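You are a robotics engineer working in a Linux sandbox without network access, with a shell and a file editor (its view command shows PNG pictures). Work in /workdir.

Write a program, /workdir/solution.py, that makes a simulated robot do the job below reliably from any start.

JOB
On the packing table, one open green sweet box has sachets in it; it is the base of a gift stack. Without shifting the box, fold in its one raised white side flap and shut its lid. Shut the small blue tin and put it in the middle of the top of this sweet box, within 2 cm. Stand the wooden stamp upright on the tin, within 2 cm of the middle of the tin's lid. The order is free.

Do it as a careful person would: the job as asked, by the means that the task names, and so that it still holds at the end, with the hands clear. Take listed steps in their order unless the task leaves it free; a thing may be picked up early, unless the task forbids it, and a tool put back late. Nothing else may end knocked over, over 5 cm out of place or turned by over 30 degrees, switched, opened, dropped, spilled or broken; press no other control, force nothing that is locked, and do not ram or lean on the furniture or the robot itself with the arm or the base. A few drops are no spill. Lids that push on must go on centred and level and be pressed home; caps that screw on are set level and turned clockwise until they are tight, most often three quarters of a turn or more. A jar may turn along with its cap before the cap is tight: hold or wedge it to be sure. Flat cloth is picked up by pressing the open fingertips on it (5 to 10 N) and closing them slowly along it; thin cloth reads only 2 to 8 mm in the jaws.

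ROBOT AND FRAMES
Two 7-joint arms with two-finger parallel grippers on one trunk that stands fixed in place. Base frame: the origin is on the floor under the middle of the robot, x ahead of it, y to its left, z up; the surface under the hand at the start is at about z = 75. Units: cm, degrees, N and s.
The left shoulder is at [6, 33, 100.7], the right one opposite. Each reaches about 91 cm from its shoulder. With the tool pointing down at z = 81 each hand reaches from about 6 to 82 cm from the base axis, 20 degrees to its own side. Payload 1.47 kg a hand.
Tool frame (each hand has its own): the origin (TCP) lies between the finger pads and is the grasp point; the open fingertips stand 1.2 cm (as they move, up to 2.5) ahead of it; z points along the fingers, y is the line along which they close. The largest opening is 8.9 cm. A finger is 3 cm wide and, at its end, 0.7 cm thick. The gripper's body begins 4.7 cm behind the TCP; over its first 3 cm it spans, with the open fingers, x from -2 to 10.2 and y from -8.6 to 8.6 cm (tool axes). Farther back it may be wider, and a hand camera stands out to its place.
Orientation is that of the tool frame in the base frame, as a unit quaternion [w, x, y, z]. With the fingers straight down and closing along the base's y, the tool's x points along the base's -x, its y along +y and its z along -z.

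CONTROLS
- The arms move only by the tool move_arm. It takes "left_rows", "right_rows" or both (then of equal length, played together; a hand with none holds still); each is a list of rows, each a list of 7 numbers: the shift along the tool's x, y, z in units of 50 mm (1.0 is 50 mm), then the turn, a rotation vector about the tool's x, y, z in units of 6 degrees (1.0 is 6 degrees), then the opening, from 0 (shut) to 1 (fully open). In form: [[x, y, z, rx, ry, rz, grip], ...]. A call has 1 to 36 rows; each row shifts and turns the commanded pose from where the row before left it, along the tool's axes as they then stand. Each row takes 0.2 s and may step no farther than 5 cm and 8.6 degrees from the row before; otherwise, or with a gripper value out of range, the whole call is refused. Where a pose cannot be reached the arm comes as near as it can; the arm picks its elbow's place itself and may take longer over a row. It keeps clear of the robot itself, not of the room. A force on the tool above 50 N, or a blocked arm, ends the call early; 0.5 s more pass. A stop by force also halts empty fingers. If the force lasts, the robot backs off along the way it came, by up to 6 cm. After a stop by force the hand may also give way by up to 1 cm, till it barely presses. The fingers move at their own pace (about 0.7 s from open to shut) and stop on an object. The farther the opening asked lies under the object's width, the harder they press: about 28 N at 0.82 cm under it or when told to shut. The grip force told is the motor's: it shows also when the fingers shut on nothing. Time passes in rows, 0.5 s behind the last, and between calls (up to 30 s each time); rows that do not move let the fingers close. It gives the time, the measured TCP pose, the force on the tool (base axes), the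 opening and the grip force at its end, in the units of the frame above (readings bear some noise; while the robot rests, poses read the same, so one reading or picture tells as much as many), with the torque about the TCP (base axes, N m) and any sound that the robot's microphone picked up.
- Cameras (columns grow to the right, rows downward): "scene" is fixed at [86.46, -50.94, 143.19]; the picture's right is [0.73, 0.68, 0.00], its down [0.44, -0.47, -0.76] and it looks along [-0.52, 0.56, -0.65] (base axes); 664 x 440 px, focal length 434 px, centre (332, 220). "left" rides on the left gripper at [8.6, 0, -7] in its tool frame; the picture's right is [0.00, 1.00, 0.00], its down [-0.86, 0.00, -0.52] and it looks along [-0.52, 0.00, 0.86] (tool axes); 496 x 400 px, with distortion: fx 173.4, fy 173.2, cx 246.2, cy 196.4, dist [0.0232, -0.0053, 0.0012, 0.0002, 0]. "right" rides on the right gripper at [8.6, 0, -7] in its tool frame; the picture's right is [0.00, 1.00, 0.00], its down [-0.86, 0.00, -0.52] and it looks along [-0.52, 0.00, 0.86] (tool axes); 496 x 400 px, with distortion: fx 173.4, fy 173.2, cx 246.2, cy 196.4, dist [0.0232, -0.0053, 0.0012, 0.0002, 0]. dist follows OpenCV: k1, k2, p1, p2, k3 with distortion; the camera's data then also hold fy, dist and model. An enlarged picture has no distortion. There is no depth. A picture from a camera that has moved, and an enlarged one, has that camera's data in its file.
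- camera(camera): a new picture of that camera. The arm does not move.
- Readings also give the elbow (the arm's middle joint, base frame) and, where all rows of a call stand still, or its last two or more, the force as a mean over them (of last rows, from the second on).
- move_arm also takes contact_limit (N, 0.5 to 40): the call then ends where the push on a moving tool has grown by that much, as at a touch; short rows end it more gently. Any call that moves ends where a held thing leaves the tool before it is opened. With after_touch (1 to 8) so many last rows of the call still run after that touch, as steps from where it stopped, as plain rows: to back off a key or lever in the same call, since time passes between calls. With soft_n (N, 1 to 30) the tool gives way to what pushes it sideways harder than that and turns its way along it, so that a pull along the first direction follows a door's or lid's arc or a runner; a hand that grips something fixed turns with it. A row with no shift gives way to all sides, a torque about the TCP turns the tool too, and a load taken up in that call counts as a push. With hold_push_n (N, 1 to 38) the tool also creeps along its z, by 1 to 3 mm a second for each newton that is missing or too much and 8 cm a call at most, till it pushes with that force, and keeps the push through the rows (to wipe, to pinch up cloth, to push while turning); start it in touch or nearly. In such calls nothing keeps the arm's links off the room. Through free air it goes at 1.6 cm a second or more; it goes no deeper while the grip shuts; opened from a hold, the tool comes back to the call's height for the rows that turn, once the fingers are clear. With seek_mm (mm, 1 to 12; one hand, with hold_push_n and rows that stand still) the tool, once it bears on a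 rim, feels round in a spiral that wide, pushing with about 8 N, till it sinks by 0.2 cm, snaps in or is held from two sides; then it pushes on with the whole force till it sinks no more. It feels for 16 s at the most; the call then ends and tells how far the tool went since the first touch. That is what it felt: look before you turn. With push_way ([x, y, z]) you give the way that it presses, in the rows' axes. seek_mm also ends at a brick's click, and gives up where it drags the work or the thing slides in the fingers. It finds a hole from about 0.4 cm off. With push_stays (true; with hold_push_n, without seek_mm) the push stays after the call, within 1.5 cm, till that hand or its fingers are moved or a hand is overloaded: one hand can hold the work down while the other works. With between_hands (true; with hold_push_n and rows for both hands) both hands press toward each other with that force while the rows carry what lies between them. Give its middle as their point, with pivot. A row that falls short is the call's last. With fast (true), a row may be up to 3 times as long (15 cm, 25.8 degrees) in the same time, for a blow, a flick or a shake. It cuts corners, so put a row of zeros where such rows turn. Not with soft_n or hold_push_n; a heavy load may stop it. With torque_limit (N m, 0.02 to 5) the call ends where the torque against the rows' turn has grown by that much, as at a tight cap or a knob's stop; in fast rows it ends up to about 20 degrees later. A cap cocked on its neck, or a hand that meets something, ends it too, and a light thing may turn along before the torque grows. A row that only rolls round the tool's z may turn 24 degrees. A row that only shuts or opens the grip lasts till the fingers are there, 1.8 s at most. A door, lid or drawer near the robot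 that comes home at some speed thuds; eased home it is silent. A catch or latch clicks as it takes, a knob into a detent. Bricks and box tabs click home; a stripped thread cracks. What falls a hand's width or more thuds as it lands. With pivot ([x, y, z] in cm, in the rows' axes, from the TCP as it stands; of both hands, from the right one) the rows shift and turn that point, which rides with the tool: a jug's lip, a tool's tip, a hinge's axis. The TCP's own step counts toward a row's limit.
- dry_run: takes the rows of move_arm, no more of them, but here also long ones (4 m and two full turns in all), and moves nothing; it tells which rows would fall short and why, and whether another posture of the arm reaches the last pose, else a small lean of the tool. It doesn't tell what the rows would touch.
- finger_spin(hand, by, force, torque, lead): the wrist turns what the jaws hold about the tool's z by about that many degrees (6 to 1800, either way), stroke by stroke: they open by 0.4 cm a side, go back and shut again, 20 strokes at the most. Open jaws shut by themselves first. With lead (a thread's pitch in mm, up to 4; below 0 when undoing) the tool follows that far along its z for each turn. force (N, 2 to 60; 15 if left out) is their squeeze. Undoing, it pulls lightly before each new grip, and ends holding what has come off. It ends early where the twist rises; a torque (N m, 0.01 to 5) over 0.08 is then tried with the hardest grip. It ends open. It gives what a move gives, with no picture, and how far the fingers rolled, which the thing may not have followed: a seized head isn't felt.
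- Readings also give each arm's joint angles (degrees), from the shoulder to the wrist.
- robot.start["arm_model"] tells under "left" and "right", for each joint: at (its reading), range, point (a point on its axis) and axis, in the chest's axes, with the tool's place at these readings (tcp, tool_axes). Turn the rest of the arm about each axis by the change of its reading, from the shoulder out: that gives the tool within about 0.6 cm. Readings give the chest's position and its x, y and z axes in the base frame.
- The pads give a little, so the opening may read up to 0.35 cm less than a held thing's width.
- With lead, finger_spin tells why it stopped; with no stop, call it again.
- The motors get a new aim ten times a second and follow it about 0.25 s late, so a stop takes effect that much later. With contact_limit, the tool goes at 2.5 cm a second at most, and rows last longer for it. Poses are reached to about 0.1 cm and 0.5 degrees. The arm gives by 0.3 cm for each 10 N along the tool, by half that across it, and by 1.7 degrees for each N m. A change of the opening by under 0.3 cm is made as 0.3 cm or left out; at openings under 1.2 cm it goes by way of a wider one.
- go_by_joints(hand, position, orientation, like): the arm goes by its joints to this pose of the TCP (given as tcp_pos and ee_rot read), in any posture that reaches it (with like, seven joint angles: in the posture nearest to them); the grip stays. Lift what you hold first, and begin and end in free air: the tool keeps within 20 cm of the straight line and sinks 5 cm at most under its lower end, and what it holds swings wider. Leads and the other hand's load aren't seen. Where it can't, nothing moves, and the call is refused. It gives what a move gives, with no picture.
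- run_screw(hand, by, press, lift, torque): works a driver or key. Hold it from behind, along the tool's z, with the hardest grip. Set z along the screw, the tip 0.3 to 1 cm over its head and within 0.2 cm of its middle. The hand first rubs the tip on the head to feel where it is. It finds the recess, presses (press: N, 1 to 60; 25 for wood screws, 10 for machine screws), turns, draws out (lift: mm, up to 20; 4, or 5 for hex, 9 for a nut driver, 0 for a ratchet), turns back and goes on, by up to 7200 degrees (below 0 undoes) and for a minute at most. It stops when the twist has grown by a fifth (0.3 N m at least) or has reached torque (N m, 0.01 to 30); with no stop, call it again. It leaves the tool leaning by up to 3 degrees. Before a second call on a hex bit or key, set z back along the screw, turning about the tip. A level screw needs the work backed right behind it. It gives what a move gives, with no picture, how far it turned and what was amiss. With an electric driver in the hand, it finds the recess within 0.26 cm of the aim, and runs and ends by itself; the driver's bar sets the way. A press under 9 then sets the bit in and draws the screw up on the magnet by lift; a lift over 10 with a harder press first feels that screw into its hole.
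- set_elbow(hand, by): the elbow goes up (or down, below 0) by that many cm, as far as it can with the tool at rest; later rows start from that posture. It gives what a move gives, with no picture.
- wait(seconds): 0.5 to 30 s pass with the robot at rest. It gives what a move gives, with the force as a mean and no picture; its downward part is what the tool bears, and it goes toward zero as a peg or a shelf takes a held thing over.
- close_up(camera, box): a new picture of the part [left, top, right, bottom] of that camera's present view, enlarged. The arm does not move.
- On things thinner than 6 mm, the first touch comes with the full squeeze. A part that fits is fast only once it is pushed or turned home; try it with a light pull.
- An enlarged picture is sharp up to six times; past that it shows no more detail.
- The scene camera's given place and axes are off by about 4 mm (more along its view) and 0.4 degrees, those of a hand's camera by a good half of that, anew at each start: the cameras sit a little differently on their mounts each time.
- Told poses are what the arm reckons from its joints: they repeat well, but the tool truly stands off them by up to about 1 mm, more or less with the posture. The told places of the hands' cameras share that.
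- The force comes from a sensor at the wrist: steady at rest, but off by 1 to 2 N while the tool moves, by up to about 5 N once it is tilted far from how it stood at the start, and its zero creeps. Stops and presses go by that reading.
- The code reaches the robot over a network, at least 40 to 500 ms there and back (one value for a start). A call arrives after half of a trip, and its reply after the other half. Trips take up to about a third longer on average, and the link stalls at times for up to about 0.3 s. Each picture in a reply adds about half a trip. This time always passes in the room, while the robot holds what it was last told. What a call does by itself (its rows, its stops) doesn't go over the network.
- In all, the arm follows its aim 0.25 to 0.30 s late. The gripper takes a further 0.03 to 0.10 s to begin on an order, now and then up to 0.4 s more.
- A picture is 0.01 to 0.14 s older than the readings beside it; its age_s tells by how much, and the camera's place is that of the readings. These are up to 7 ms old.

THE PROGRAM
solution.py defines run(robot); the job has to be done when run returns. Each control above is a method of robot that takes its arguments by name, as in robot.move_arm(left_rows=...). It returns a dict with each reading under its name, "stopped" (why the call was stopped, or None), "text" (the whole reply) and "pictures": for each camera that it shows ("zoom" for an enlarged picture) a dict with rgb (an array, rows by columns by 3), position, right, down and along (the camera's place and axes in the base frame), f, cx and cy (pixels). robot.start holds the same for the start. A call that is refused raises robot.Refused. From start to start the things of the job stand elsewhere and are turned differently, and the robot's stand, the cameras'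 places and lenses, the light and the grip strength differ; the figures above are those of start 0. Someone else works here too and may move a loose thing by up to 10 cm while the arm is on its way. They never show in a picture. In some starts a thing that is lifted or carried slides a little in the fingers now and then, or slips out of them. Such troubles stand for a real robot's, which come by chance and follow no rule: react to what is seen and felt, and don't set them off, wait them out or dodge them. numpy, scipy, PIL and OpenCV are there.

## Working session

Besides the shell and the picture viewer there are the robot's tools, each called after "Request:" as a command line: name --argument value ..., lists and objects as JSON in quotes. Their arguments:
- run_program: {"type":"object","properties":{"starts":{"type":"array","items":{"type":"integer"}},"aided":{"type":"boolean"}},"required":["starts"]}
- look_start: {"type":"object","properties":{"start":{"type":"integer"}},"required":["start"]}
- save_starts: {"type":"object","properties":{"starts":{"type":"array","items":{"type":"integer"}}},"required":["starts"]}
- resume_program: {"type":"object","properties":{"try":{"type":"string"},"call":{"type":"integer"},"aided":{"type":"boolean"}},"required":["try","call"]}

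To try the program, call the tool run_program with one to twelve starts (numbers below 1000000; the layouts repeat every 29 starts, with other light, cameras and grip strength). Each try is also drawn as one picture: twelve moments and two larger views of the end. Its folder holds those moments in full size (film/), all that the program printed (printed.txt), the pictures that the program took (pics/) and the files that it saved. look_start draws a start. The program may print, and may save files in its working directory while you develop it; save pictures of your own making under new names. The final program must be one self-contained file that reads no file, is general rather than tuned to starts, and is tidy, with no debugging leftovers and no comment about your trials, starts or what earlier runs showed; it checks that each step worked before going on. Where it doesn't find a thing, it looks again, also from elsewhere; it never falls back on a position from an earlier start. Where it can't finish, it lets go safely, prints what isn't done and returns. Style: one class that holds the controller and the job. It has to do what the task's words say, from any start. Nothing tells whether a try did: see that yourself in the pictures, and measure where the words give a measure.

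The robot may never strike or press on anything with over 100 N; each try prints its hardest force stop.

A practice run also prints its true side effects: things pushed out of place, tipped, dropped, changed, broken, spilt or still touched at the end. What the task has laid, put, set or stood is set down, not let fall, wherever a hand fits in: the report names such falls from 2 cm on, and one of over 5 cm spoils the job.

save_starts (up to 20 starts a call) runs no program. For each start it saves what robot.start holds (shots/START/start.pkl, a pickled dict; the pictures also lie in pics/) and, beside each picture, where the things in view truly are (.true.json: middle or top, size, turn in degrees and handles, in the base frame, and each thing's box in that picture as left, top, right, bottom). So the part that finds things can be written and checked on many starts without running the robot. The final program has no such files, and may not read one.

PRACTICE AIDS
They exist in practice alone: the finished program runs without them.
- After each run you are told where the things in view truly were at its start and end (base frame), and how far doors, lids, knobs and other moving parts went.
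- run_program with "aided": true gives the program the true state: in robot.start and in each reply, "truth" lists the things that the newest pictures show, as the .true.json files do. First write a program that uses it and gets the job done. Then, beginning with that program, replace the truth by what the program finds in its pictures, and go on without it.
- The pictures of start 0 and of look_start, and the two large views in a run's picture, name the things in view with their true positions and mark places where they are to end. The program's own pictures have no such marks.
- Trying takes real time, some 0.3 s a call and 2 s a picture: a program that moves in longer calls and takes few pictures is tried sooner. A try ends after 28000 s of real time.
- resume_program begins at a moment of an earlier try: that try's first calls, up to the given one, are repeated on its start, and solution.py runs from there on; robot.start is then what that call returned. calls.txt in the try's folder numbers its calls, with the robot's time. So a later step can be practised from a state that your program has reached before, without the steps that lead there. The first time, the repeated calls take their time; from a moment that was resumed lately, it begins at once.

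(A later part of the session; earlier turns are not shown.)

```bash
cd /workdir
for s in 2 27; do echo "#### $s"; awk '/== tuck_lid/{p=1} /== shut_tin/{p=0} p' runs/013_start$s/log.txt | cut -c1-220 | head -34; done
```

```text
#### 2
== tuck_lid 4.8
21 l 38.3 [60.17, 25.93, 82.27] F [-0.2, -0.2, 0.1] w 0.0   
22 l 39.9 [59.24, 25.46, 82.26] F [-0.2, 0.0, -0.2] w 0.0   box=(52.4,22.0,78.3,-66.0,0)
23 r 44.2 [43.48, 17.69, 84.34] F [0.0, 0.0, 0.1] w 0.0   
24 r 47.8 [46.1, 18.9, 84.35] F [-1.2, 0.1, 0.1] w 0.0  heard: thud lid=17.9 tuck=4.7
25 r 52.4 [46.15, 18.9, 83.6] F [-1.2, -0.4, 1.7] w 0.0 TOUCH  lid=14.1 tuck=2.0 box=(52.5,22.0,78.3,-66.0,0)
26 r 53.2 [46.15, 18.91, 83.57] F [-1.1, -0.3, 2.9] w 0.0   lid=14.0 tuck=1.9 box=(52.5,22.0,78.2,-66.0,0)
27 l 55.6 [50.86, 25.39, 87.25] F [-0.2, 0.2, -0.3] w 0.0   lid=13.9 tuck=2.7
28 l 62.0 [50.49, 25.24, 85.69] F [0.1, -0.3, 1.1] w 0.0 TOUCH  lid=13.8 tuck=5.3
29 l 63.0 [50.49, 25.24, 85.66] F [-0.3, -0.4, 2.4] w 0.0   tuck=5.4
30 r 68.0 [45.69, 18.62, 84.02] F [0.4, 0.4, 0.3] w 0.0  heard: thud lid=1.9 tuck=61.8 box=(53.9,22.8,78.3,-63.0,0)
31 r 69.8 [42.06, 10.41, 95.04] F [0.5, -0.2, 0.1] w 0.0   lid=0.6 tuck=71.0
32 l 72.1 [50.43, 25.25, 84.39] F [-0.9, -0.3, 2.7] w 0.0 TOUCH  lid=0.3 tuck=78.1
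33 l 73.1 [50.4, 25.2, 88.32] F [-0.1, -0.2, 0.1] w 0.0   lid=1.1 tuck=59.1
34 r 76.9 [39.99, -19.99, 108.02] F [0.2, 0.2, 0.2] w 8.88   
35 l 79.5 [47.96, 19.56, 101.94] F [-0.2, 0.2, -0.3] w 0.0   
36     left box [53.9 22.5 78.3] yaw 27 tilt 0 lid 0.1 q 0.70 flap 0 err 0.29
37 l 83.4 [40.11, 20.0, 108.03] F [-0.2, 0.0, -0.4] w 8.88   
== take_stock
38     left box [53.9 22.4 78.3] yaw 27 tilt 0 lid -0.1 q 0.67 flap 0 err 0.37
39     right tin [52.8 -2.9 75.7] yaw 5 tilt 0 lid 50.8 q 0.89  err 0.11
40     right stamp [ 69.4 -27.   78.9] yaw 4 tilt 0 lid 0.0 q 0.89  err 0.25
#### 27
== tuck_lid 4.8
21 l 42.9 [55.53, 30.37, 82.18] F [-0.1, -0.9, 0.2] w 0.0   
22 l 44.6 [54.6, 30.0, 82.27] F [0.0, -0.7, 0.0] w 0.0   
23 r 48.4 [39.06, 21.94, 84.15] F [0.2, 0.1, -0.2] w 0.0   
24 r 52.1 [41.75, 23.19, 84.16] F [-1.8, -0.3, 0.2] w 0.0  heard: thud lid=18.5 tuck=1.1 box=(48.0,26.2,78.3,-65.0,0)
25 r 56.4 [41.77, 23.2, 83.58] F [-1.6, -0.2, 1.8] w 0.0 TOUCH  lid=15.4 tuck=-0.4
26 r 57.2 [41.78, 23.21, 83.54] F [-1.2, -0.4, 3.2] w 0.0   lid=15.3 tuck=-0.5
27 l 59.8 [46.27, 29.76, 87.26] F [0.0, -0.6, -0.3] w 0.0   lid=15.1 tuck=1.9 box=(48.0,26.3,78.2,-65.0,0)
28 l 65.7 [45.86, 29.63, 85.87] F [0.3, -0.8, 1.2] w 0.0 TOUCH  lid=14.9 tuck=4.1 box=(48.1,26.3,78.2,-65.0,0)
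29 l 66.8 [45.86, 29.63, 85.85] F [-0.3, -0.8, 2.7] w 0.0   tuck=4.2
30 r 71.0 [41.3, 22.84, 84.16] F [-1.6, -0.8, -1.9] w 0.0  heard: thud lid=16.3 tuck=27.5 box=(48.2,26.4,78.3,-64.0,0)
31 r 72.9 [37.76, 14.5, 95.17] F [0.0, 0.7, -0.3] w 0.0   lid=10.0 tuck=59.3 box=(48.3,26.4,78.3,-62.0,0)
32 l 74.0 [45.78, 29.59, 89.32] F [-0.2, -0.8, -0.2] w 0.0   lid=9.0
33 r 77.9 [39.88, -20.16, 107.99] F [-0.2, 0.3, -0.2] w 8.89   
34 l 80.4 [43.44, 23.86, 101.94] F [-0.8, 0.2, -0.1] w 0.0   
35     left box [48.4 26.5 78.3] yaw 28 tilt 0 lid 8.2 q 0.69 flap 0 err 0.12
== tuck_lid 4.7
36 l 84.8 [55.85, 31.24, 82.17] F [0.0, -1.3, 0.3] w 0.0   
37 l 86.5 [54.9, 30.78, 82.2] F [-0.2, -1.1, 0.0] w 0.0   
38 r 90.4 [39.69, 21.74, 84.23] F [-0.2, -0.2, -0.1] w 0.0   
39 r 94.3 [42.44, 23.24, 84.28] F [-1.6, -1.3, -0.8] w 0.0  heard: thud lid=14.7 tuck=-4.6 box=(48.5,26.6,78.3,-63.0,0)
40 r 98.6 [42.46, 23.25, 83.56] F [-1.5, -0.8, 0.8] w 0.0 TOUCH  lid=10.8 tuck=-4.9
41 r 99.5 [42.5, 23.29, 83.54] F [-2.2, -1.4, 2.3] w 0.0   lid=10.6 tuck=-5.1 box=(48.6,26.6,78.3,-63.0,0)
42 l 102.0 [46.61, 30.03, 87.19] F [-0.2, -0.8, 0.1] w 0.0   lid=10.3 tuck=2.1 box=(48.8,26.7,78.2,-63.0,0)
43 l 109.9 [45.96, 29.8, 84.9] F [0.1, -0.8, -0.1] w 0.0   lid=4.3 tuck=6.2
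44 l 111.0 [45.99, 29.8, 84.78] F [-0.1, -0.7, 0.8] w 0.0   lid=3.3 tuck=6.9
45 l 112.1 [46.0, 29.8, 84.73] F [0.0, -0.9, 2.0] w 0.0   lid=3.0 tuck=7.1
46 r 116.6 [42.06, 23.02, 84.14] F [0.1, -0.3, 0.0] w 0.0  heard: thud, thud lid=-0.0 tuck=9.9 box=(48.9,26.8,78.3,-63.0,0)
47 r 118.5 [38.84, 14.5, 95.18] F [-0.3, -0.3, -0.3] w 0.0   box=(49.0,26.8,78.3,-63.0,0)
48 l 120.3 [46.01, 29.85, 84.41] F [0.0, -1.4, 2.9] w 0.0 TOUCH  
49 l 121.4 [45.92, 29.81, 88.34] F [0.2, -1.3, 0.2] w 0.0   
50 r 125.4 [39.97, -20.02, 108.03] F [-0.1, 0.0, 0.0] w 8.89   
51 l 128.1 [43.97, 24.09, 101.92] F [-0.7, 0.5, -0.1] w 0.0   
52     left box [49.1 26.8 78.3] yaw 27 tilt 0 lid -1.8 q 0.67 flap 0 err 0.07
```

```bash
cd /workdir && awk '/== tuck_lid/{p=1} /== shut_tin/{p=0} p' runs/013_start1/log.txt | cut -c1-230 | head -44; echo; grep -n "!!\|plan\|dry" runs/013_start12/log.txt | cut -c1-200 | head -14
```

```text
== tuck_lid 4.8
21 l 45.4 [62.15, 19.47, 82.32] F [0.1, -0.2, 0.3] w 0.0   
22 l 47.2 [61.11, 19.15, 82.27] F [-0.2, -0.2, -0.2] w 0.0   
23 r 50.9 [44.46, 13.79, 84.19] F [1.0, -0.2, -0.4] w 0.0   
24 r 54.8 [47.32, 14.52, 84.16] F [-0.8, -0.8, -0.1] w 0.0  heard: thud lid=18.1 tuck=2.7 box=(54.0,16.3,78.3,-74.0,0)
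25 r 58.9 [47.26, 14.55, 83.6] F [-0.4, -0.7, 0.9] w 0.0 TOUCH  lid=15.2 tuck=2.4 box=(54.0,16.4,78.3,-75.0,0)
26 r 59.9 [47.3, 14.57, 83.55] F [-1.3, -1.1, 2.5] w 0.0   lid=15.0 tuck=2.0 box=(54.0,16.4,78.2,-75.0,0)
27 l 62.8 [52.78, 20.31, 87.24] F [0.1, 0.0, 0.0] w 0.0   lid=14.9 tuck=3.3 box=(54.2,16.4,78.2,-75.0,0)
28 l 69.2 [52.41, 20.29, 85.76] F [0.4, -0.2, 1.4] w 0.0 TOUCH  lid=14.8 tuck=5.8
29 l 70.5 [52.38, 20.31, 85.75] F [1.9, -0.7, 2.1] w 0.0   tuck=5.9
30 r 74.9 [46.86, 14.41, 84.15] F [-1.2, -0.8, -1.6] w 0.0  heard: thud lid=16.3 tuck=24.8 box=(54.3,16.5,78.3,-74.0,0)
31 r 76.8 [41.96, 6.78, 95.16] F [0.8, 0.1, -0.6] w 0.0   lid=11.4 tuck=60.2 box=(54.3,16.5,78.3,-73.0,0)
32 l 78.1 [52.31, 20.23, 89.28] F [-0.3, -0.1, -0.3] w 0.0   lid=8.7
33 r 81.8 [39.98, -20.06, 108.02] F [0.6, 0.1, -0.4] w 8.88   
34 l 84.5 [48.97, 15.0, 101.73] F [-0.1, -0.1, 0.3] w 0.0   
35     left box [54.3 16.6 78.3] yaw 17 tilt 0 lid 7.8 q 0.70 flap 0 err 0.11
== tuck_lid 4.7
36 l 89.3 [62.46, 19.84, 82.04] F [-0.5, 0.2, 0.1] w 0.0   
37 l 91.2 [61.45, 19.49, 82.06] F [-0.3, -0.2, 0.2] w 0.0   
38 r 94.6 [44.98, 13.86, 84.32] F [0.3, -0.7, -0.1] w 0.0   
39 r 98.7 [47.9, 14.69, 84.21] F [-1.5, -0.8, 0.2] w 0.0  heard: thud lid=14.2 tuck=-8.6 box=(54.4,16.5,78.3,-73.0,0)
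40 r 102.5 [47.95, 14.78, 83.66] F [-1.3, -0.9, 0.9] w 0.0 TOUCH  lid=11.2 tuck=-10.7 box=(54.5,16.6,78.3,-74.0,0)
41 r 103.6 [48.0, 14.8, 83.61] F [-2.2, -1.3, 2.6] w 0.0   lid=10.9 tuck=-11.0
42 l 106.2 [53.18, 20.51, 87.04] F [-0.3, 0.1, -0.2] w 0.0  heard: thud lid=7.6 tuck=60.6 box=(56.4,18.9,78.3,-60.0,0)
43 l 114.3 [52.61, 20.44, 84.77] F [-0.5, -0.3, 0.2] w 0.0   lid=2.8
44 l 115.5 [52.6, 20.43, 84.64] F [-0.4, -0.3, 0.1] w 0.0   lid=2.0
45 l 116.8 [52.59, 20.41, 84.42] F [-0.6, 0.0, 2.1] w 0.0   lid=0.6 tuck=69.3
46 r 121.0 [47.54, 14.47, 84.16] F [1.0, -0.5, -0.2] w 0.0   tuck=70.3
47 r 122.9 [42.64, 6.72, 95.11] F [0.6, 0.0, -0.2] w 0.0   lid=0.5 tuck=73.4 box=(56.5,18.9,78.3,-60.0,0)
48 l 125.4 [52.61, 20.39, 84.33] F [0.2, 0.0, 2.6] w 0.0 TOUCH  lid=0.3 tuck=79.0 box=(56.4,18.9,78.3,-60.0,0)
49 l 126.7 [52.48, 20.46, 88.25] F [-0.1, -0.1, -0.6] w 0.0   lid=1.2 tuck=58.0
50 r 130.3 [40.03, -20.19, 107.87] F [0.5, -0.4, -0.5] w 8.88   
51 l 133.2 [49.45, 15.17, 101.92] F [0.0, -0.5, 0.0] w 0.0   
52     left box [56.5 19.1 78.3] yaw 31 tilt 0 lid -0.3 q 0.69 flap 0 err 0.20
53 l 136.6 [52.2, 16.48, 101.95] F [-0.1, -0.4, -0.1] w 0.0   
54     left box [56.4 19.  78.3] yaw 31 tilt 0 lid 0.4 q 0.73 flap 0 err 0.11
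55 l 140.8 [39.92, 20.0, 107.88] F [0.1, -0.3, -0.1] w 8.88   
== take_stock
56     left box [56.6 18.9 78.3] yaw 31 tilt 0 lid -0.5 q 0.62 flap 0 err 0.24
57     right tin [ 49.1 -11.9  75.7] yaw -4 tilt 0 lid 51.0 q 0.90  err 0.16
58     right stamp [ 69.  -33.1  78.9] yaw -4 tilt 0 lid 0.0 q 0.90  err 0.19

63:58 dry r every row is in reach
80:72 dry l every row is in reach
81:    plan left grasp yaw 88 tilt 0 release yaw -250 tilt 0 cpu 0.3
106:!!  no hand can take the stamp to its place
115:!!  no hand can take the stamp to its place
124:!!  no hand can take the stamp to its place
133:!!  no hand can take the stamp to its place
142:!!  no hand can take the stamp to its place
151:!!  no hand can take the stamp to its place
160:!!  no hand can take the stamp to its place
169:!!  no hand can take the stamp to its place
178:!!  no hand can take the stamp to its place
187:!!  no hand can take the stamp to its place
196:!!  no hand can take the stamp to its place
```

```bash
cd /workdir
sed -n '79,107p' runs/013_start12/log.txt | cut -c1-200; grep -n "!!" -B6 runs/013_start27/log.txt | cut -c1-200 | head -30; grep -n "!!" -B8 runs/013_start1/log.txt | cut -c1-260 | head -30
```

```text
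== transfer tin
72 dry l every row is in reach
    plan left grasp yaw 88 tilt 0 release yaw -250 tilt 0 cpu 0.3
73 l 174.7 [47.38, -11.31, 88.76] F [0.0, 0.3, -0.2] w 8.88   
74     left tin [ 47.3 -11.6  75.7] yaw -2 tilt 0 lid 0.0 q 0.89  err 0.03
75 l 177.1 [47.16, -11.42, 82.24] F [0.0, 0.0, 0.0] w 8.88   
76     left tin [ 47.3 -11.5  75.7] yaw -2 tilt 0 lid 0.0 q 0.88  err 0.06
77 l 180.6 [47.12, -11.41, 76.76] F [0.0, 0.1, 0.1] w 8.88   
78 l 182.6 [47.17, -11.4, 76.86] F [-0.9, 0.3, 2.3] w 7.2   tin=(47.2,-11.6,75.7,88.0,0)
79 l 186.1 [39.51, 1.46, 80.1] F [-0.2, 0.2, -0.6] w 7.2   tin=(39.5,1.3,78.9,97.0,0)
80   pic tin=(39.6,1.3,79.0,97.0,0)
80     inhand tin [39.6  1.4 79. ] yaw 7 tilt 1 lid 0.0 q 0.89  err 0.08
81 l 190.6 [51.88, 13.5, 85.1] F [-0.2, 0.0, -0.8] w 7.2   tin=(51.9,13.4,83.9,110.0,0)
82   pic tin=(51.9,13.3,83.9,110.0,0)
82     inhand tin [51.9 13.4 84. ] yaw 20 tilt 0 lid 0.0 q 0.90  err 0.16
83 l 192.3 [51.86, 13.42, 84.83] F [-0.2, 0.0, -0.7] w 7.2   tin=(51.9,13.3,83.6,110.0,0)
84 l 196.2 [51.86, 13.44, 83.65] F [0.1, 0.0, 0.6] w 7.2 TOUCH  lid=0.5 tin=(51.9,13.3,82.5,110.0,0) tuck=73.9
85 l 197.5 [51.85, 13.44, 83.65] F [-0.4, 0.1, 0.2] w 8.88   lid=0.7 tin=(51.9,13.3,82.4,110.0,1) tuck=68.9
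86 l 200.0 [51.93, 13.38, 95.66] F [0.1, 0.1, -0.1] w 8.88   
87     left tin [52.  13.3 82.4] yaw 20 tilt 0 lid 0.0 q 0.88  err 0.06
== take_stock
88     left box [52.1 13.3 78.3] yaw 20 tilt 0 lid 1.3 q 0.59 flap 0 err 0.10
89     left tin [52.  13.3 82.4] yaw 20 tilt 0 lid 0.0 q 0.88  err 0.06
89     left stamp None
91     weak16 stamp [33.2 51.  76.5] yaw -87 tilt 90 lid 0.0 q 0.52  err 59.71
91     left stamp [29.5 58.1 71.9] yaw -2 tilt 87 lid 0.0 q 0.86  err 68.00
== transfer stamp
!!  no hand can take the stamp to its place
== let_go
143-122     left box None
144-123 l 253.6 [33.88, 27.93, 104.93] F [-0.7, 0.3, 0.2] w 8.89   
145-125     left box None
146-126 l 259.9 [33.87, 47.96, 107.95] F [-0.2, 0.2, 0.0] w 8.89   
147-127 r 263.8 [39.76, 0.09, 104.74] F [-0.2, 0.0, -0.3] w 8.89   
148-129     right box None
149:!!  the sweet box was not found
150:!!  the sweet box was not found
143-115     right stamp [ 68.9 -33.2  78.9] yaw -4 tilt 0 lid 0.0 q 0.91  err 0.04
144-116 r 257.1 [66.04, -32.47, 86.6] F [0.3, 0.1, -0.2] w 8.88   
145-117     right stamp [ 68.9 -33.2  78.9] yaw -4 tilt 0 lid 0.0 q 0.90  err 0.03
146-118 r 260.7 [68.7, -33.18, 81.86] F [0.4, -0.1, 0.1] w 8.88   
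147-119 r 262.4 [68.7, -33.23, 81.87] F [0.6, -0.8, 0.1] w 2.92   stamp=(68.9,-33.3,78.9,-94.0,1)
148-120 r 269.8 [59.38, 5.11, 89.76] F [0.7, -0.4, -1.0] w 2.92   stamp=(59.6,5.1,86.8,-69.0,1)
149-121     inhand stamp [59.9  5.2 86.5] yaw 22 tilt 2 lid 0.0 q 0.81  err 0.50
150-122 r 273.4 [57.15, 14.05, 91.44] F [0.6, -0.3, -1.1] w 2.92  right hand out of reach, approached as far as the arm can: row 8 (row 8: joint 1 at its end (1 is at the shoulder); short by 0.7 cm and 0.0 degrees) stamp=(57.4,14.1,88.5,-63.0,1)
151:!!  the right hand did not arrive (out of reach)
```

```bash
cd /workdir && wc -l main.py dev.py && sed -n 1,420p main.py
```

```text
  860 main.py
   67 dev.py
  927 total
"""Builds a gift stack: shuts the sweet box and the tin, then stacks tin and stamp on the box.

Poses are 4 x 4 matrices in the base frame; lengths are in cm and angles in degrees. The frame of
each thing lies in the middle of its underside, with z up. The box's x points from its front to
its hinge, the tin's x from its hinge to its catch, and the stamp's x away from its label.
"""
import cv2
import numpy as np
from numpy.linalg import inv, norm
from scipy.ndimage import map_coordinates, maximum_filter1d
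from scipy.optimize import least_squares, minimize
from scipy.spatial.transform import Rotation


def shift(x=0.0, y=0.0, z=0.0):
    pose = np.eye(4)
    pose[:3, 3] = x, y, z
    return pose


def turn(x=0.0, y=0.0, z=0.0):
    """A rotation, given as a rotation vector."""
    pose = np.eye(4)
    pose[:3, :3] = cv2.Rodrigues(np.radians(np.array([x, y, z], float)))[0]
    return pose


def down(yaw=0.0, pitch=0.0, lean=0.0):
    """A tool that points down; at yaw 0, pitch swings its fingers ahead and lean to the right."""
    return turn(z=yaw) @ turn(x=-lean) @ turn(y=180 - pitch)


def placed(pose, points):
    return np.asarray(points, float) @ pose[:3, :3].T + pose[:3, 3]


def swing(start, end):
    """The rotation vector from one pose to another, in the axes of the first."""
    return Rotation.from_matrix(start[:3, :3].T @ end[:3, :3]).as_rotvec(degrees=True)


def distance(start, end):
    return norm(end[:3, 3] - start[:3, 3])


def heading(vector):
    return np.degrees(np.arctan2(vector[1], vector[0]))


def tilt(pose):
    return np.degrees(np.arccos(np.clip(pose[2, 2], -1, 1)))


def glide(start, end, step, step_angle):
    """Evenly spaced poses from start to end, both included."""
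    rotation = swing(start, end)
    count = int(np.ceil(max(distance(start, end) / step, norm(rotation) / step_angle, 1) - 1e-6))
    way = end[:3, 3] - start[:3, 3]
    return [shift(*(t * way)) @ start @ turn(*(t * rotation)) for t in np.linspace(0, 1, count + 1)]


def block(low, high, spacing=np.inf):
    """Points that fill a cuboid; without a spacing, its corners."""
    axes = [np.linspace(a, b, 2 + int(abs(b - a) / spacing)) for a, b in zip(low, high)]
    return np.stack(np.meshgrid(*axes), -1).reshape(-1, 3)


def lathe(*rings):
    """Points on rings (height, radius) round the z axis."""
    angles = np.linspace(0, 2 * np.pi, 14, endpoint=False)
    return np.array([[r * np.cos(a), r * np.sin(a), z] for z, r in rings for a in angles])


def outside(corners, points):
    """How far each 2D point lies outside the convex hull of the corners; negative inside it."""
    hull = corners[cv2.convexHull(corners.astype(np.float32), returnPoints=False)[:, 0]]
    normal = (np.roll(hull, -1, 0) - hull)[:, ::-1] * [1, -1]
    normal /= norm(normal, axis=1, keepdims=True) + 1e-9
    return (normal @ points.T - (hull * normal).sum(1)[:, None]).max(0)


class GiftStack:
    """The controller and the job. A step that goes wrong raises RuntimeError and is tried anew."""

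    TABLE = 75.0
    SIDE = {'left': 1, 'right': -1}
    SHOULDER = np.array([6.0, 33.0, 100.7])
    HAND_CAMERA = np.array([[0, -0.855, -0.518, 8.6], [1, 0, 0, 0], [0, -0.518, 0.855, -7], [0, 0, 0, 1]])
    SHUT_TIP = 2.43

    BOX_RIM = 6.6
    BOX_TOP = 6.7
    BOX_HINGE = shift(5.38, 0, BOX_TOP)
    TIN_TOP = 1.68
    TIN_HINGE = shift(-3.6, 0, 1.3)
    TIN_PARTS = [block((-3.55, -5.45, 0), (3.55, 5.45, 1.3)), block((0, -5.55, 0), (7.2, 5.55, 0.38))]
    STAMP_KNOB = (0, 0, 6.4)
    STAMP_PARTS = [block((-1.45, -2.93, 0.3), (1.45, 2.93, 1.9)), lathe((1.9, 0.78), (3.55, 0.59)),
                   lathe((3.55, 0.59), (5.1, 0.77)), lathe((5.1, 0.77), (6.4, 1.47), (7.5, 1.27), (7.8, 0.3))]
    MIDDLE = {'tin': (0, 0, 1.0), 'stamp': (0, 0, 3.3)}
    RADIUS = {'tin': 8.5, 'stamp': 6.0}
    GRASP_WIDTH = {'tin': 7.2, 'stamp': 2.9}

    def __init__(self, robot):
        self.robot = robot
        self.state = robot.start
        self.aim = {hand: self.pose(hand) for hand in self.SIDE}
        self.grip = {hand: 1.0 for hand in self.SIDE}
        self.seen = {}
        self.held = None
        self.clicks = 0
        self.box_shut = False
        self.tin_shut = False

    # ------------------------------------------------------------------ moving

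    def pose(self, hand):
        w, x, y, z = self.state[hand + '_ee_rot']
        pose = shift(*self.state[hand + '_tcp_pos'])
        pose[:3, :3] = Rotation.from_quat([x, y, z, w]).as_matrix()
        return pose

    def rows(self, hand, poses, step, step_angle):
        rows, last = [], self.aim[hand]
        for goal in poses:
            for pose in glide(last, goal, step, step_angle)[1:]:
                way = placed(inv(last), pose[:3, 3])
                rows.append([*map(float, way / 5), *map(float, swing(last, pose) / 6), self.grip[hand]])
                last = pose
        return rows

    def reaches(self, hand, poses):
        rows = self.rows(hand, poses, 100, 90)
        try:
            return 'would fall short' not in self.robot.dry_run(**{hand + '_rows': rows})['text']
        except self.robot.Refused:
            return False

    def play(self, hand, rows, **options):
        self.state = self.robot.move_arm(**{hand + '_rows': rows}, **options)
        self.clicks += 'click' in self.state['text'].partition('heard:')[2]
        return self.state['stopped']

    def move(self, hand, *poses, step=3.5, touch=None):
        """Moves through the poses. With touch (N), it stops at a contact and tells whether it did."""
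        rows = self.rows(hand, poses, step, 7)
        options = {'contact_limit': touch} if touch else {}
        for first in range(0, len(rows), 36):
            stopped = self.play(hand, rows[first:first + 36], **options)
            if stopped or 'out of reach' in self.state['text']:
                self.aim[hand] = self.pose(hand)
                if stopped and touch and 'left the tool' not in stopped:
                    return True
                raise RuntimeError(f'the {hand} hand did not arrive ({stopped or "out of reach"})')
        self.aim[hand] = poses[-1].copy()
        return False

    def fingers(self, hand, opening):
        self.grip[hand] = opening
        self.move(hand, self.aim[hand])
        return self.state[hand + '_gripper_width']

    def fingertip(self, frame, point, attitude, corner):
        """The tool pose that puts a corner (x, y) of the shut fingertips at a point of a frame."""
        return frame @ shift(*point) @ attitude @ shift(-corner[0], -corner[1], -self.SHUT_TIP)

    # ------------------------------------------------------------------ keeping clear

    @staticmethod
    def hand_shape(width):
        """Points of the fingers and points of the rest of the hand, in the tool frame."""
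        half = width / 2
        tip = np.interp(width, [0, 2.2, 4.4, 7.1, 8.9], [2.45, 2.55, 2.4, 1.9, 1.25])
        fingers = np.vstack([block((-1.5, half, -1.5), (1.5, half + 1, tip), 1.6),
                             block((-1.5, half, -4.7), (1.5, half + 3, -1.5), 1.6)])
        body = [((-2, -half - 4.2, -8), (2, half + 4.2, -4.7)), ((2, -2.3, -9.5), (10.4, 2.3, -4.7)),
                ((-7, -4, -13), (-3, 4, -8)), ((-4, -6, -17), (4, 6, -8)), ((-5, -5, -28), (5, 5, -17))]
        return np.vstack([fingers, fingers * [1, -1, 1]]), np.vstack([block(*part, 2.4) for part in body])

    def parts(self, thing, pose, lid=0.0):
        """The corner points of a thing's convex parts."""
        if thing == 'box':
            cover = block((-12.3, -7.2, -1.2 if lid > 20 else 0), (0, 7.2, 0))
            body = placed(pose, block((-5.4, -7.2, 0), (5.4, 7.2, self.BOX_TOP)))
            return [body] + [placed(pose @ self.BOX_HINGE @ turn(y=lid), cover)] * int(lid > 5)
        if thing == 'tin':
            return [placed(pose, self.TIN_PARTS[0]), placed(pose @ self.TIN_HINGE @ turn(y=-lid), self.TIN_PARTS[1])]
        return [placed(pose, part) for part in self.STAMP_PARTS]

    def headroom(self, points, margin, ignore=None, floor=TABLE):
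        """The least height of the points over the floor and over the things within a margin of them."""
        room = points[:, 2].min() - floor
        for thing, seen in self.seen.items():
            if thing != ignore:
                for part in self.parts(thing, seen['pose'], seen['lid']):
                    heights = points[outside(part[:, :2], points[:, :2]) < margin, 2]
                    room = min(room, heights.min(initial=np.inf) - part[:, 2].max())
        return room

    def hand_fits(self, pose, width, ignore=None):
        fingers, body = (placed(pose, points) for points in self.hand_shape(width))
        return (self.headroom(fingers, 0.6, ignore) > 0.05
                and self.headroom(body, 0.8, ignore, self.TABLE + 1.5) > 0.4)

    def route(self, hand, goal):
        """Waypoints for the empty hand to a goal, as high as it takes to clear the things."""
        shape = np.vstack(self.hand_shape(8.9))
        for level in (0, 92, 97, 102, 107):
            start, end = (shift(z=max(0, level - pose[2, 3])) @ pose for pose in (self.aim[hand], goal))
            if all(self.headroom(placed(pose, shape), 2.5) > 2 for pose in glide(start, end, 4, 15)):
                break
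        return [start, end, goal]

    def travel(self, hand, goal):
        if distance(self.aim[hand], goal) > 0.5 or norm(swing(self.aim[hand], goal)) > 2:
            self.move(hand, *self.route(hand, goal))

    def lookout(self, hand, ahead=40, aside=20, height=33):
        self.grip[hand] = 1.0
        self.travel(hand, shift(ahead, aside * self.SIDE[hand], self.TABLE + height) @ down(0, 20))

    def make_way_for(self, hand):
        other = 'left' if hand == 'right' else 'right'
        side = self.SIDE[other]
        self.travel(other, shift(34, 48 * side, self.TABLE + 33) @ down(35 * side, 10))

    def strain(self, hand, pose):
        """How awkward a pose is for an arm: far out, close in, or near the end of the wrist's roll."""
        side = self.SIDE[hand]
        arm = placed(pose, (0, 0, -24.7)) - self.SHOULDER * [1, side, 1]
        bearing = heading(pose[:3, 3] - self.SHOULDER * [1, side, 1])
        roll = (side * (heading(pose[:3, 1]) - 90 - bearing) + 15) % 360 - 15
        return (max(0, norm(arm) - 62) ** 2 / 10 + max(0, 38 - norm(arm)) / 2
                + max(0, 15 - roll) / 6 + max(0, roll - 130) / 30)

    # ------------------------------------------------------------------ pictures

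    @staticmethod
    def view_of(picture):
        """A picture made ready for measuring: undistorted, smoothed and with neutral greys."""
        f, rgb = picture['f'], np.ascontiguousarray(picture['rgb'])
        lens = np.array([[f, 0, picture['cx'] - 0.5], [0, picture.get('fy', f), picture['cy'] - 0.5], [0, 0, 1]])
        if picture.get('dist') is not None:
            rgb = cv2.undistort(rgb, lens, np.array(picture['dist'], float))
        rgb = cv2.GaussianBlur(rgb.astype(np.float32), (0, 0), 0.8)
        light = rgb.sum(2)
        rgb *= 160 / np.median(rgb[light >= np.median(light)], axis=0).clip(1)
        axes = np.array([picture[axis] for axis in ('right', 'down', 'along')], float)
        return {'rgb': rgb, 'eye': np.array(picture['position'], float), 'matrix': lens @ axes, 'f': f}

    @staticmethod
    def project(view, points):
        uvw = (points - view['eye']) @ view['matrix'].T
        return uvw[..., :2] / np.maximum(uvw[..., 2:], 0.5)

    @staticmethod
    def on_level(view, pixel, height):
        ray = inv(view['matrix']) @ [*pixel, 1]
        return view['eye'] + ray * (height - view['eye'][2]) / min(ray[2], -1e-3)

    def camera_pose(self, camera):
        if camera in self.SIDE:
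            return self.pose(camera) @ self.HAND_CAMERA
        picture, pose = self.robot.start['pictures'][camera], np.eye(4)
        pose[:3] = np.transpose([picture[key] for key in ('right', 'down', 'along', 'position')])
        return pose

    def wide_view(self, camera):
        return self.view_of(self.robot.camera(camera=camera)['pictures'][camera])

    def close_view(self, camera, place, radius):
        """An enlarged view of the space round a place, or None if the camera doesn't face it."""
        lens = self.robot.start['pictures'][camera]
        size = np.array(lens['rgb'].shape[1::-1])
        local = placed(inv(self.camera_pose(camera)), place)
        centre = np.array([lens['cx'], lens['cy']]) + lens['f'] * local[:2] / max(local[2], 1e-3)
        if np.any(centre < 15) or np.any(centre > size - 15):
            return None
        half = size * np.clip(lens['f'] * radius * norm(local) / local[2] ** 2 / size[1], 1 / 12, 1 / 2)
        centre = np.clip(centre, half, size - half)
        box = [int(round(edge)) for edge in (*(centre - half), *(centre + half))]
        return self.view_of(self.robot.close_up(camera=camera, box=box)['pictures']['zoom'])

    # ------------------------------------------------------------------ seeing the box

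    def box_edges(self, flap, lid, gaps=(0.1, 0.25, 0.55)):
        """Pairs of points astride the box's edges; the first is lighter (kind 0) or greener (kind 1)."""
        cover = self.BOX_HINGE @ turn(y=lid)
        if lid > 40:
            tuck = cover @ shift(-11.97, 0, -1.11) @ turn(y=-lid)
            edges = [(shift(z=self.BOX_RIM), (-5.3, -6.5), (-5.3, 6.5), (1, 0), 0),
                     (tuck, (0, -5.5), (0, 5.5), (-1, 0), 0)]
            for side, angle in ((-1, flap), (1, 0)):
                crease = shift(0, 7.15 * side, self.BOX_RIM) @ turn(x=-side * angle)
                edges += [(crease, (-3.7, -2.6 * side), (3.5, -2.6 * side), (0, -side), 0),
                          (crease, (-4.4, -0.3 * side), (-4.05, -2.2 * side), (-1, 0), 0),
                          (cover, (-1, 7.15 * side), (-9, 7.15 * side), (0, -side), 0)]
        else:
            edges = [(cover, (-2.05, -7), (-2.05, 7), (1, 0), 0), (cover, (0, -7), (0, 7), (1, 0), 1),
                     (cover, (-10.55, 0), (-10.55, 6.5), (-1, 0), 1)]
            for side in (-1, 1):
                edges += [(cover, (-0.2, 7.15 * side), (-1.8, 7.15 * side), (0, side), 1),
                          (cover, (-2.6, 7.15 * side), (-10.2, 7.15 * side), (0, side), 1)]
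        firsts, seconds, kinds = [], [], []
        for frame, start, end, across, kind in edges:
            line = np.linspace((*start, 0), (*end, 0), 4 + int(norm(np.subtract(end, start))))
            for gap in gaps:
                firsts.append(placed(frame, line - gap * np.array([*across, 0])))
                seconds.append(placed(frame, line + gap * np.array([*across, 0])))
                kinds += [kind] * len(line)
        return np.vstack(firsts), np.vstack(seconds), np.array(kinds)

    def fit_box(self, view, around, span, yaws, flap, lid):
        """The box within a span of a place whose edges best match the view."""
        logs = np.log(view['rgb'] + 10)
        maps = np.array([logs.mean(2) / 0.5, (logs[..., 1] - logs[..., 0]) / 0.12])

        def match(places, yaw, edges):
            values = []
            for points in edges[:2]:
                uv = self.project(view, placed(turn(z=yaw), points) + places[:, None])
                index = [np.broadcast_to(edges[2], uv.shape[:2]), uv[..., 1], uv[..., 0]]
                values.append(map_coordinates(maps, index, order=1, mode='nearest'))
            return np.tanh(values[0] - values[1]).mean(1)

        def angles(p):
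            return (abs(p[3]), max(p[4], 41)) if lid > 40 else (0, min(p[4], 39))

        def cost(p):
            return -match(np.array([[*p[:2], self.TABLE]]), p[2], self.box_edges(*angles(p)))[0]

        places = block((-span, -span, 0), (span, span, 0), 0.8)[::2] + [*around[:2], self.TABLE]
        edges, starts = self.box_edges(flap, lid, [0.6]), []
        for yaw in yaws:
            scores = match(places, yaw, edges)
            starts.append((scores.max(), *places[scores.argmax(), :2], yaw, flap, lid))
        steps = np.vstack([np.zeros(5), np.diag([0.4, 0.4, 3, 15, 4])])
        fits = [minimize(cost, start[1:], method='Nelder-Mead',
                         options={'initial_simplex': start[1:] + steps, 'xatol': 0.05, 'fatol': 1e-4})
                for start in sorted(starts)[-3:]]
        best = min(fits, key=lambda fit: fit.fun)
        flap, lid = angles(best.x)
        return {'pose': shift(*best.x[:2], self.TABLE) @ turn(z=best.x[2]), 'flap': flap, 'lid': lid,
                'quality': -best.fun}

    def measure_box(self, camera, pose):
        """Measures the box near a pose; gives None if it isn't seen there."""
        view = self.close_view(camera, placed(pose, (0, 0, 7)), 11)
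        if view is None:
            return None
        yaws = heading(pose[:3, 0]) + np.arange(-12, 13, 6)
        fits = [self.fit_box(view, pose[:3, 3], 4, yaws, 15, lid) for lid in ([0] if self.box_shut else [66, 8])]
        best = max(fits, key=lambda fit: fit['quality'])
        return best if best['quality'] > 0.45 else None

    def search_box(self):
        for hand, *post in (('left', 40, 20, 33), ('left', 48, 12, 30), ('left', 34, 28, 30), ('right', 40, 0, 30)):
            if hand == 'right':
                self.make_way_for(hand)
            self.lookout(hand, *post)
            view = self.wide_view(hand)
            for lid in [0] if self.box_shut else [66, 8]:
                guess = self.fit_box(view, self.aim[hand][:3, 3] * [1, 0, 0] + [12, 18, 0], 22, range(-42, 73, 6), 30, lid)
                found = self.measure_box(hand, guess['pose'])
                if found:
                    self.seen['box'] = found
                    return
        raise RuntimeError('the sweet box was not found')

    def inspect_box(self):
        """Measures the box from close by, over its front."""
        for _ in range(3):
            if 'box' not in self.seen:
                self.search_box()
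            pose = self.seen['box']['pose']
            self.travel('left', pose @ shift(-5, 0, 27) @ down(0, 20))
            found = self.measure_box('left', pose)
            if not found:
                self.search_box()
                continue
            self.seen['box'] = found
            if distance(pose, found['pose']) < 2:
                return found
        raise RuntimeError('the sweet box could not be measured')

    # ------------------------------------------------------------------ seeing tin and stamp

    @staticmethod
    def colour_map(view, thing):
        """From 0 to 1: how clearly each pixel has the blue of the tin or the wood of the stamp."""
        r, g, b = np.moveaxis(view['rgb'], 2, 0)
        if thing == 'tin':
            lead = np.minimum((b - r - 3) / (b + r + 10) - 0.09, (b - g - 2) / (b + g + 10) - 0.06)
        else:
            lead = np.minimum((r - b - 3) / (r + b + 10) - 0.13, 2 * (r - g) / (r + g + 10) - 0.08)
        return np.clip(lead / 0.08, 0, 1)

    def patches(self, view, thing):
        """The middle pixels of patches with the thing's colour and size, the likeliest first."""
        r, g, b = np.moveaxis(view['rgb'], 2, 0)
        _, index, stats, centres = cv2.connectedComponentsWithStats(np.uint8(self.colour_map(view, thing) > 0.7))
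        patches = []
        for i in np.flatnonzero(stats[1:, cv2.CC_STAT_AREA] >= 12) + 1:
            place = self.on_level(view, centres[i], self.TABLE + self.MIDDLE[thing][2])
            area = stats[i, cv2.CC_STAT_AREA] * (norm(place - view['eye']) / view['f']) ** 2
            size = np.log(area / (60 if thing == 'tin' else 15))
            if 25 < place[0] < 108 and abs(place[1]) < 55 and abs(size) < 1.8:
                depth = np.mean((abs(r - b) / (g + 30) ** 2)[index == i])
                patches.append((depth * np.exp(-size ** 2 / 2), *centres[i]))
        return [np.array(patch[1:]) for patch in sorted(patches, reverse=True)]

    def outline_gap(self, view, thing, pose, lid, pixels):
        """How far each pixel lies outside the thing's silhouette, from which its label is cut out."""
        gap = np.min([outside(self.project(view, part), pixels) for part in self.parts(thing, pose, lid)], 0)
        if thing == 'tin':
            label, half = pose @ self.TIN_HINGE @ turn(y=-lid) @ shift(3.6, 0, 0.38), np.array([1.75, 3.3, 0.01])
        else:
            label, half = pose @ shift(-1.45, 0, 1.1) @ turn(y=-90), np.array([0.78, 2.88, 0.01])
        if placed(inv(label), view['eye'])[2] > 0:
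            gap = np.maximum(gap, -outside(self.project(view, placed(label, block(-half, half))), pixels))
```

```bash
cd /workdir && cat dev.py && ls runs
```

```text
# ======================= practice wrapper =======================
import pickle, time, traceback
LOG=open('log.txt','w')
def log(*a): print(*a,file=LOG,flush=True)
NAMES={'ink pad':'tin','rubber stamp':'stamp','packed sweet box':'box','right packed box lid':'lid','right packed box tuck flap':'tuck','right packed box right dust flap':'flap','ink pad lid':'tinlid'}
class Spy:
    def __init__(s,robot):
        s.r=robot; s.start=robot.start; s.Refused=robot.Refused; s.truth={}; s.prev={}; s.shots=[]; s.n=0; s.note(robot.start); s.tag=''
    def note(s,rep):
        for t in rep.get('truth') or []: s.truth[t['name']]=t
        now={NAMES[n]:(t['now'] if 'now' in t else (*t['centre'],t['yaw'],t['tilt'])) for n,t in s.truth.items() if n in NAMES}
        ch={k:v for k,v in now.items() if s.prev.get(k)!=v}; s.prev=now
        return ' '.join(f'{k}={v}'.replace(' ','') for k,v in ch.items())
    def __getattr__(s,name):
        def call(**kw):
            rep=getattr(s.r,name)(**kw); s.n+=1; ch=s.note(rep)
            extra=' '.join(l for l in rep['text'].split('\n') if not l.startswith(('t:','left_','right_','chest','stopped')) and 'joints allow' not in l)
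            if name=='move_arm':
                h='left' if 'left_rows' in kw else 'right'; st=rep['stopped'] or ''
                log(s.n,h[0],rep['t'],rep[h+'_tcp_pos'],'F',rep[h+'_ft_force'],'w',rep[h+'_gripper_width'],'TOUCH' if 'as much as' in st else st[:90],extra[:150],ch)
            elif name=='dry_run': log(s.n,'dry',list(kw)[0][0],rep['text'][:170].replace('\n',' '))
            elif rep.get('pictures'):
                for k,p in rep['pictures'].items():
                    s.shots.append(dict(n=s.n,tag=f'{s.n} {s.tag}',cam=kw['camera'],pic=dict(p,rgb=cv2.imencode('.png',p['rgb'])[1]),truth=dict(s.truth)))
                if ch: log(s.n,'  pic',ch)
            else: log(s.n,name,extra[:150],ch)
            return rep
        return call
    def true(s,thing):
        t=s.truth.get({'tin':'ink pad','stamp':'rubber stamp','box':'packed sweet box'}[thing])
        return None if t is None else np.array(t['centre'])
class Dev(GiftStack):
    def say(s,what,thing,f):
        if not f: return log(s.robot.n,'   ',what,thing,None)
        c=s.robot.true(thing); m=placed(f['pose'],(0,0,dict(tin=.7,stamp=3.9,box=3.3)[thing]))
        log(s.robot.n,'   ',what,thing,m.round(1),'yaw %.0f tilt %.0f lid %.1f q %.2f'%(heading(f['pose'][:3,0]),tilt(f['pose']),f['lid'],f['quality']),'flap %.0f'%f['flap'] if 'flap' in f else '','' if c is None else 'err %.2f'%norm(m-c))
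    def measure(s,camera,thing,*a):
        s.robot.tag=thing; f=super().measure(camera,thing,*a); s.say(camera,thing,f); return f
    def measure_box(s,camera,*a):
        s.robot.tag='box'; f=super().measure_box(camera,*a); s.say(camera,'box',f); return f
    def fit_thing(s,view,thing,starts,resting=True):
        f=super().fit_thing(view,thing,starts,resting)
        if s.held: s.say('inhand',thing,f)
        elif f['quality']<=.8: s.say('weak%d'%len(starts),thing,f)
        return f
    def check_hold(s,hand,thing,hold):
        s.robot.tag='hold'; h=super().check_hold(hand,thing,hold)
        if h is not hold: log('    SLID',(inv(hold)@h)[:3,3].round(2),swing(hold,h).round(0))
        return h
    def plan(s,thing,goal):
        t=time.process_time(); hand,hold,end=r=super().plan(thing,goal); g=s.seen[thing]['pose']@hold; e=end@hold
        log('    plan',hand,'grasp yaw %.0f tilt %.0f release yaw %.0f tilt %.0f cpu %.1f'%(heading(g[:3,1])-90,180-tilt(g),heading(e[:3,1])-90,180-tilt(e),time.process_time()-t)); return r
for _n in ('fold_flap','lower_lid','tuck_lid','shut_tin','transfer','let_go','take_stock','search_box'):
    def _w(n):
        def f(s,*a,**k):
            log('==',n,*[x for x in a if isinstance(x,(str,float))])
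            try: return getattr(GiftStack,n)(s,*a,**k)
            except RuntimeError as e: log('!! ',e); raise
        return f
    setattr(Dev,_n,_w(_n))
def run(robot):
    spy=Spy(robot)
    try: Dev(spy).run()
    except Exception: log(traceback.format_exc()); raise
    finally: pickle.dump(spy.shots,open('shots.pkl','wb'))
003_start0
004_start0
005_start0
006_start0
007_start0
008_start0
009_start0
010_start0
011_start0
012_start1
012_start12
012_start13
012_start2
012_start20
012_start23
012_start27
012_start8
013_start1
013_start12
013_start2
013_start27
```

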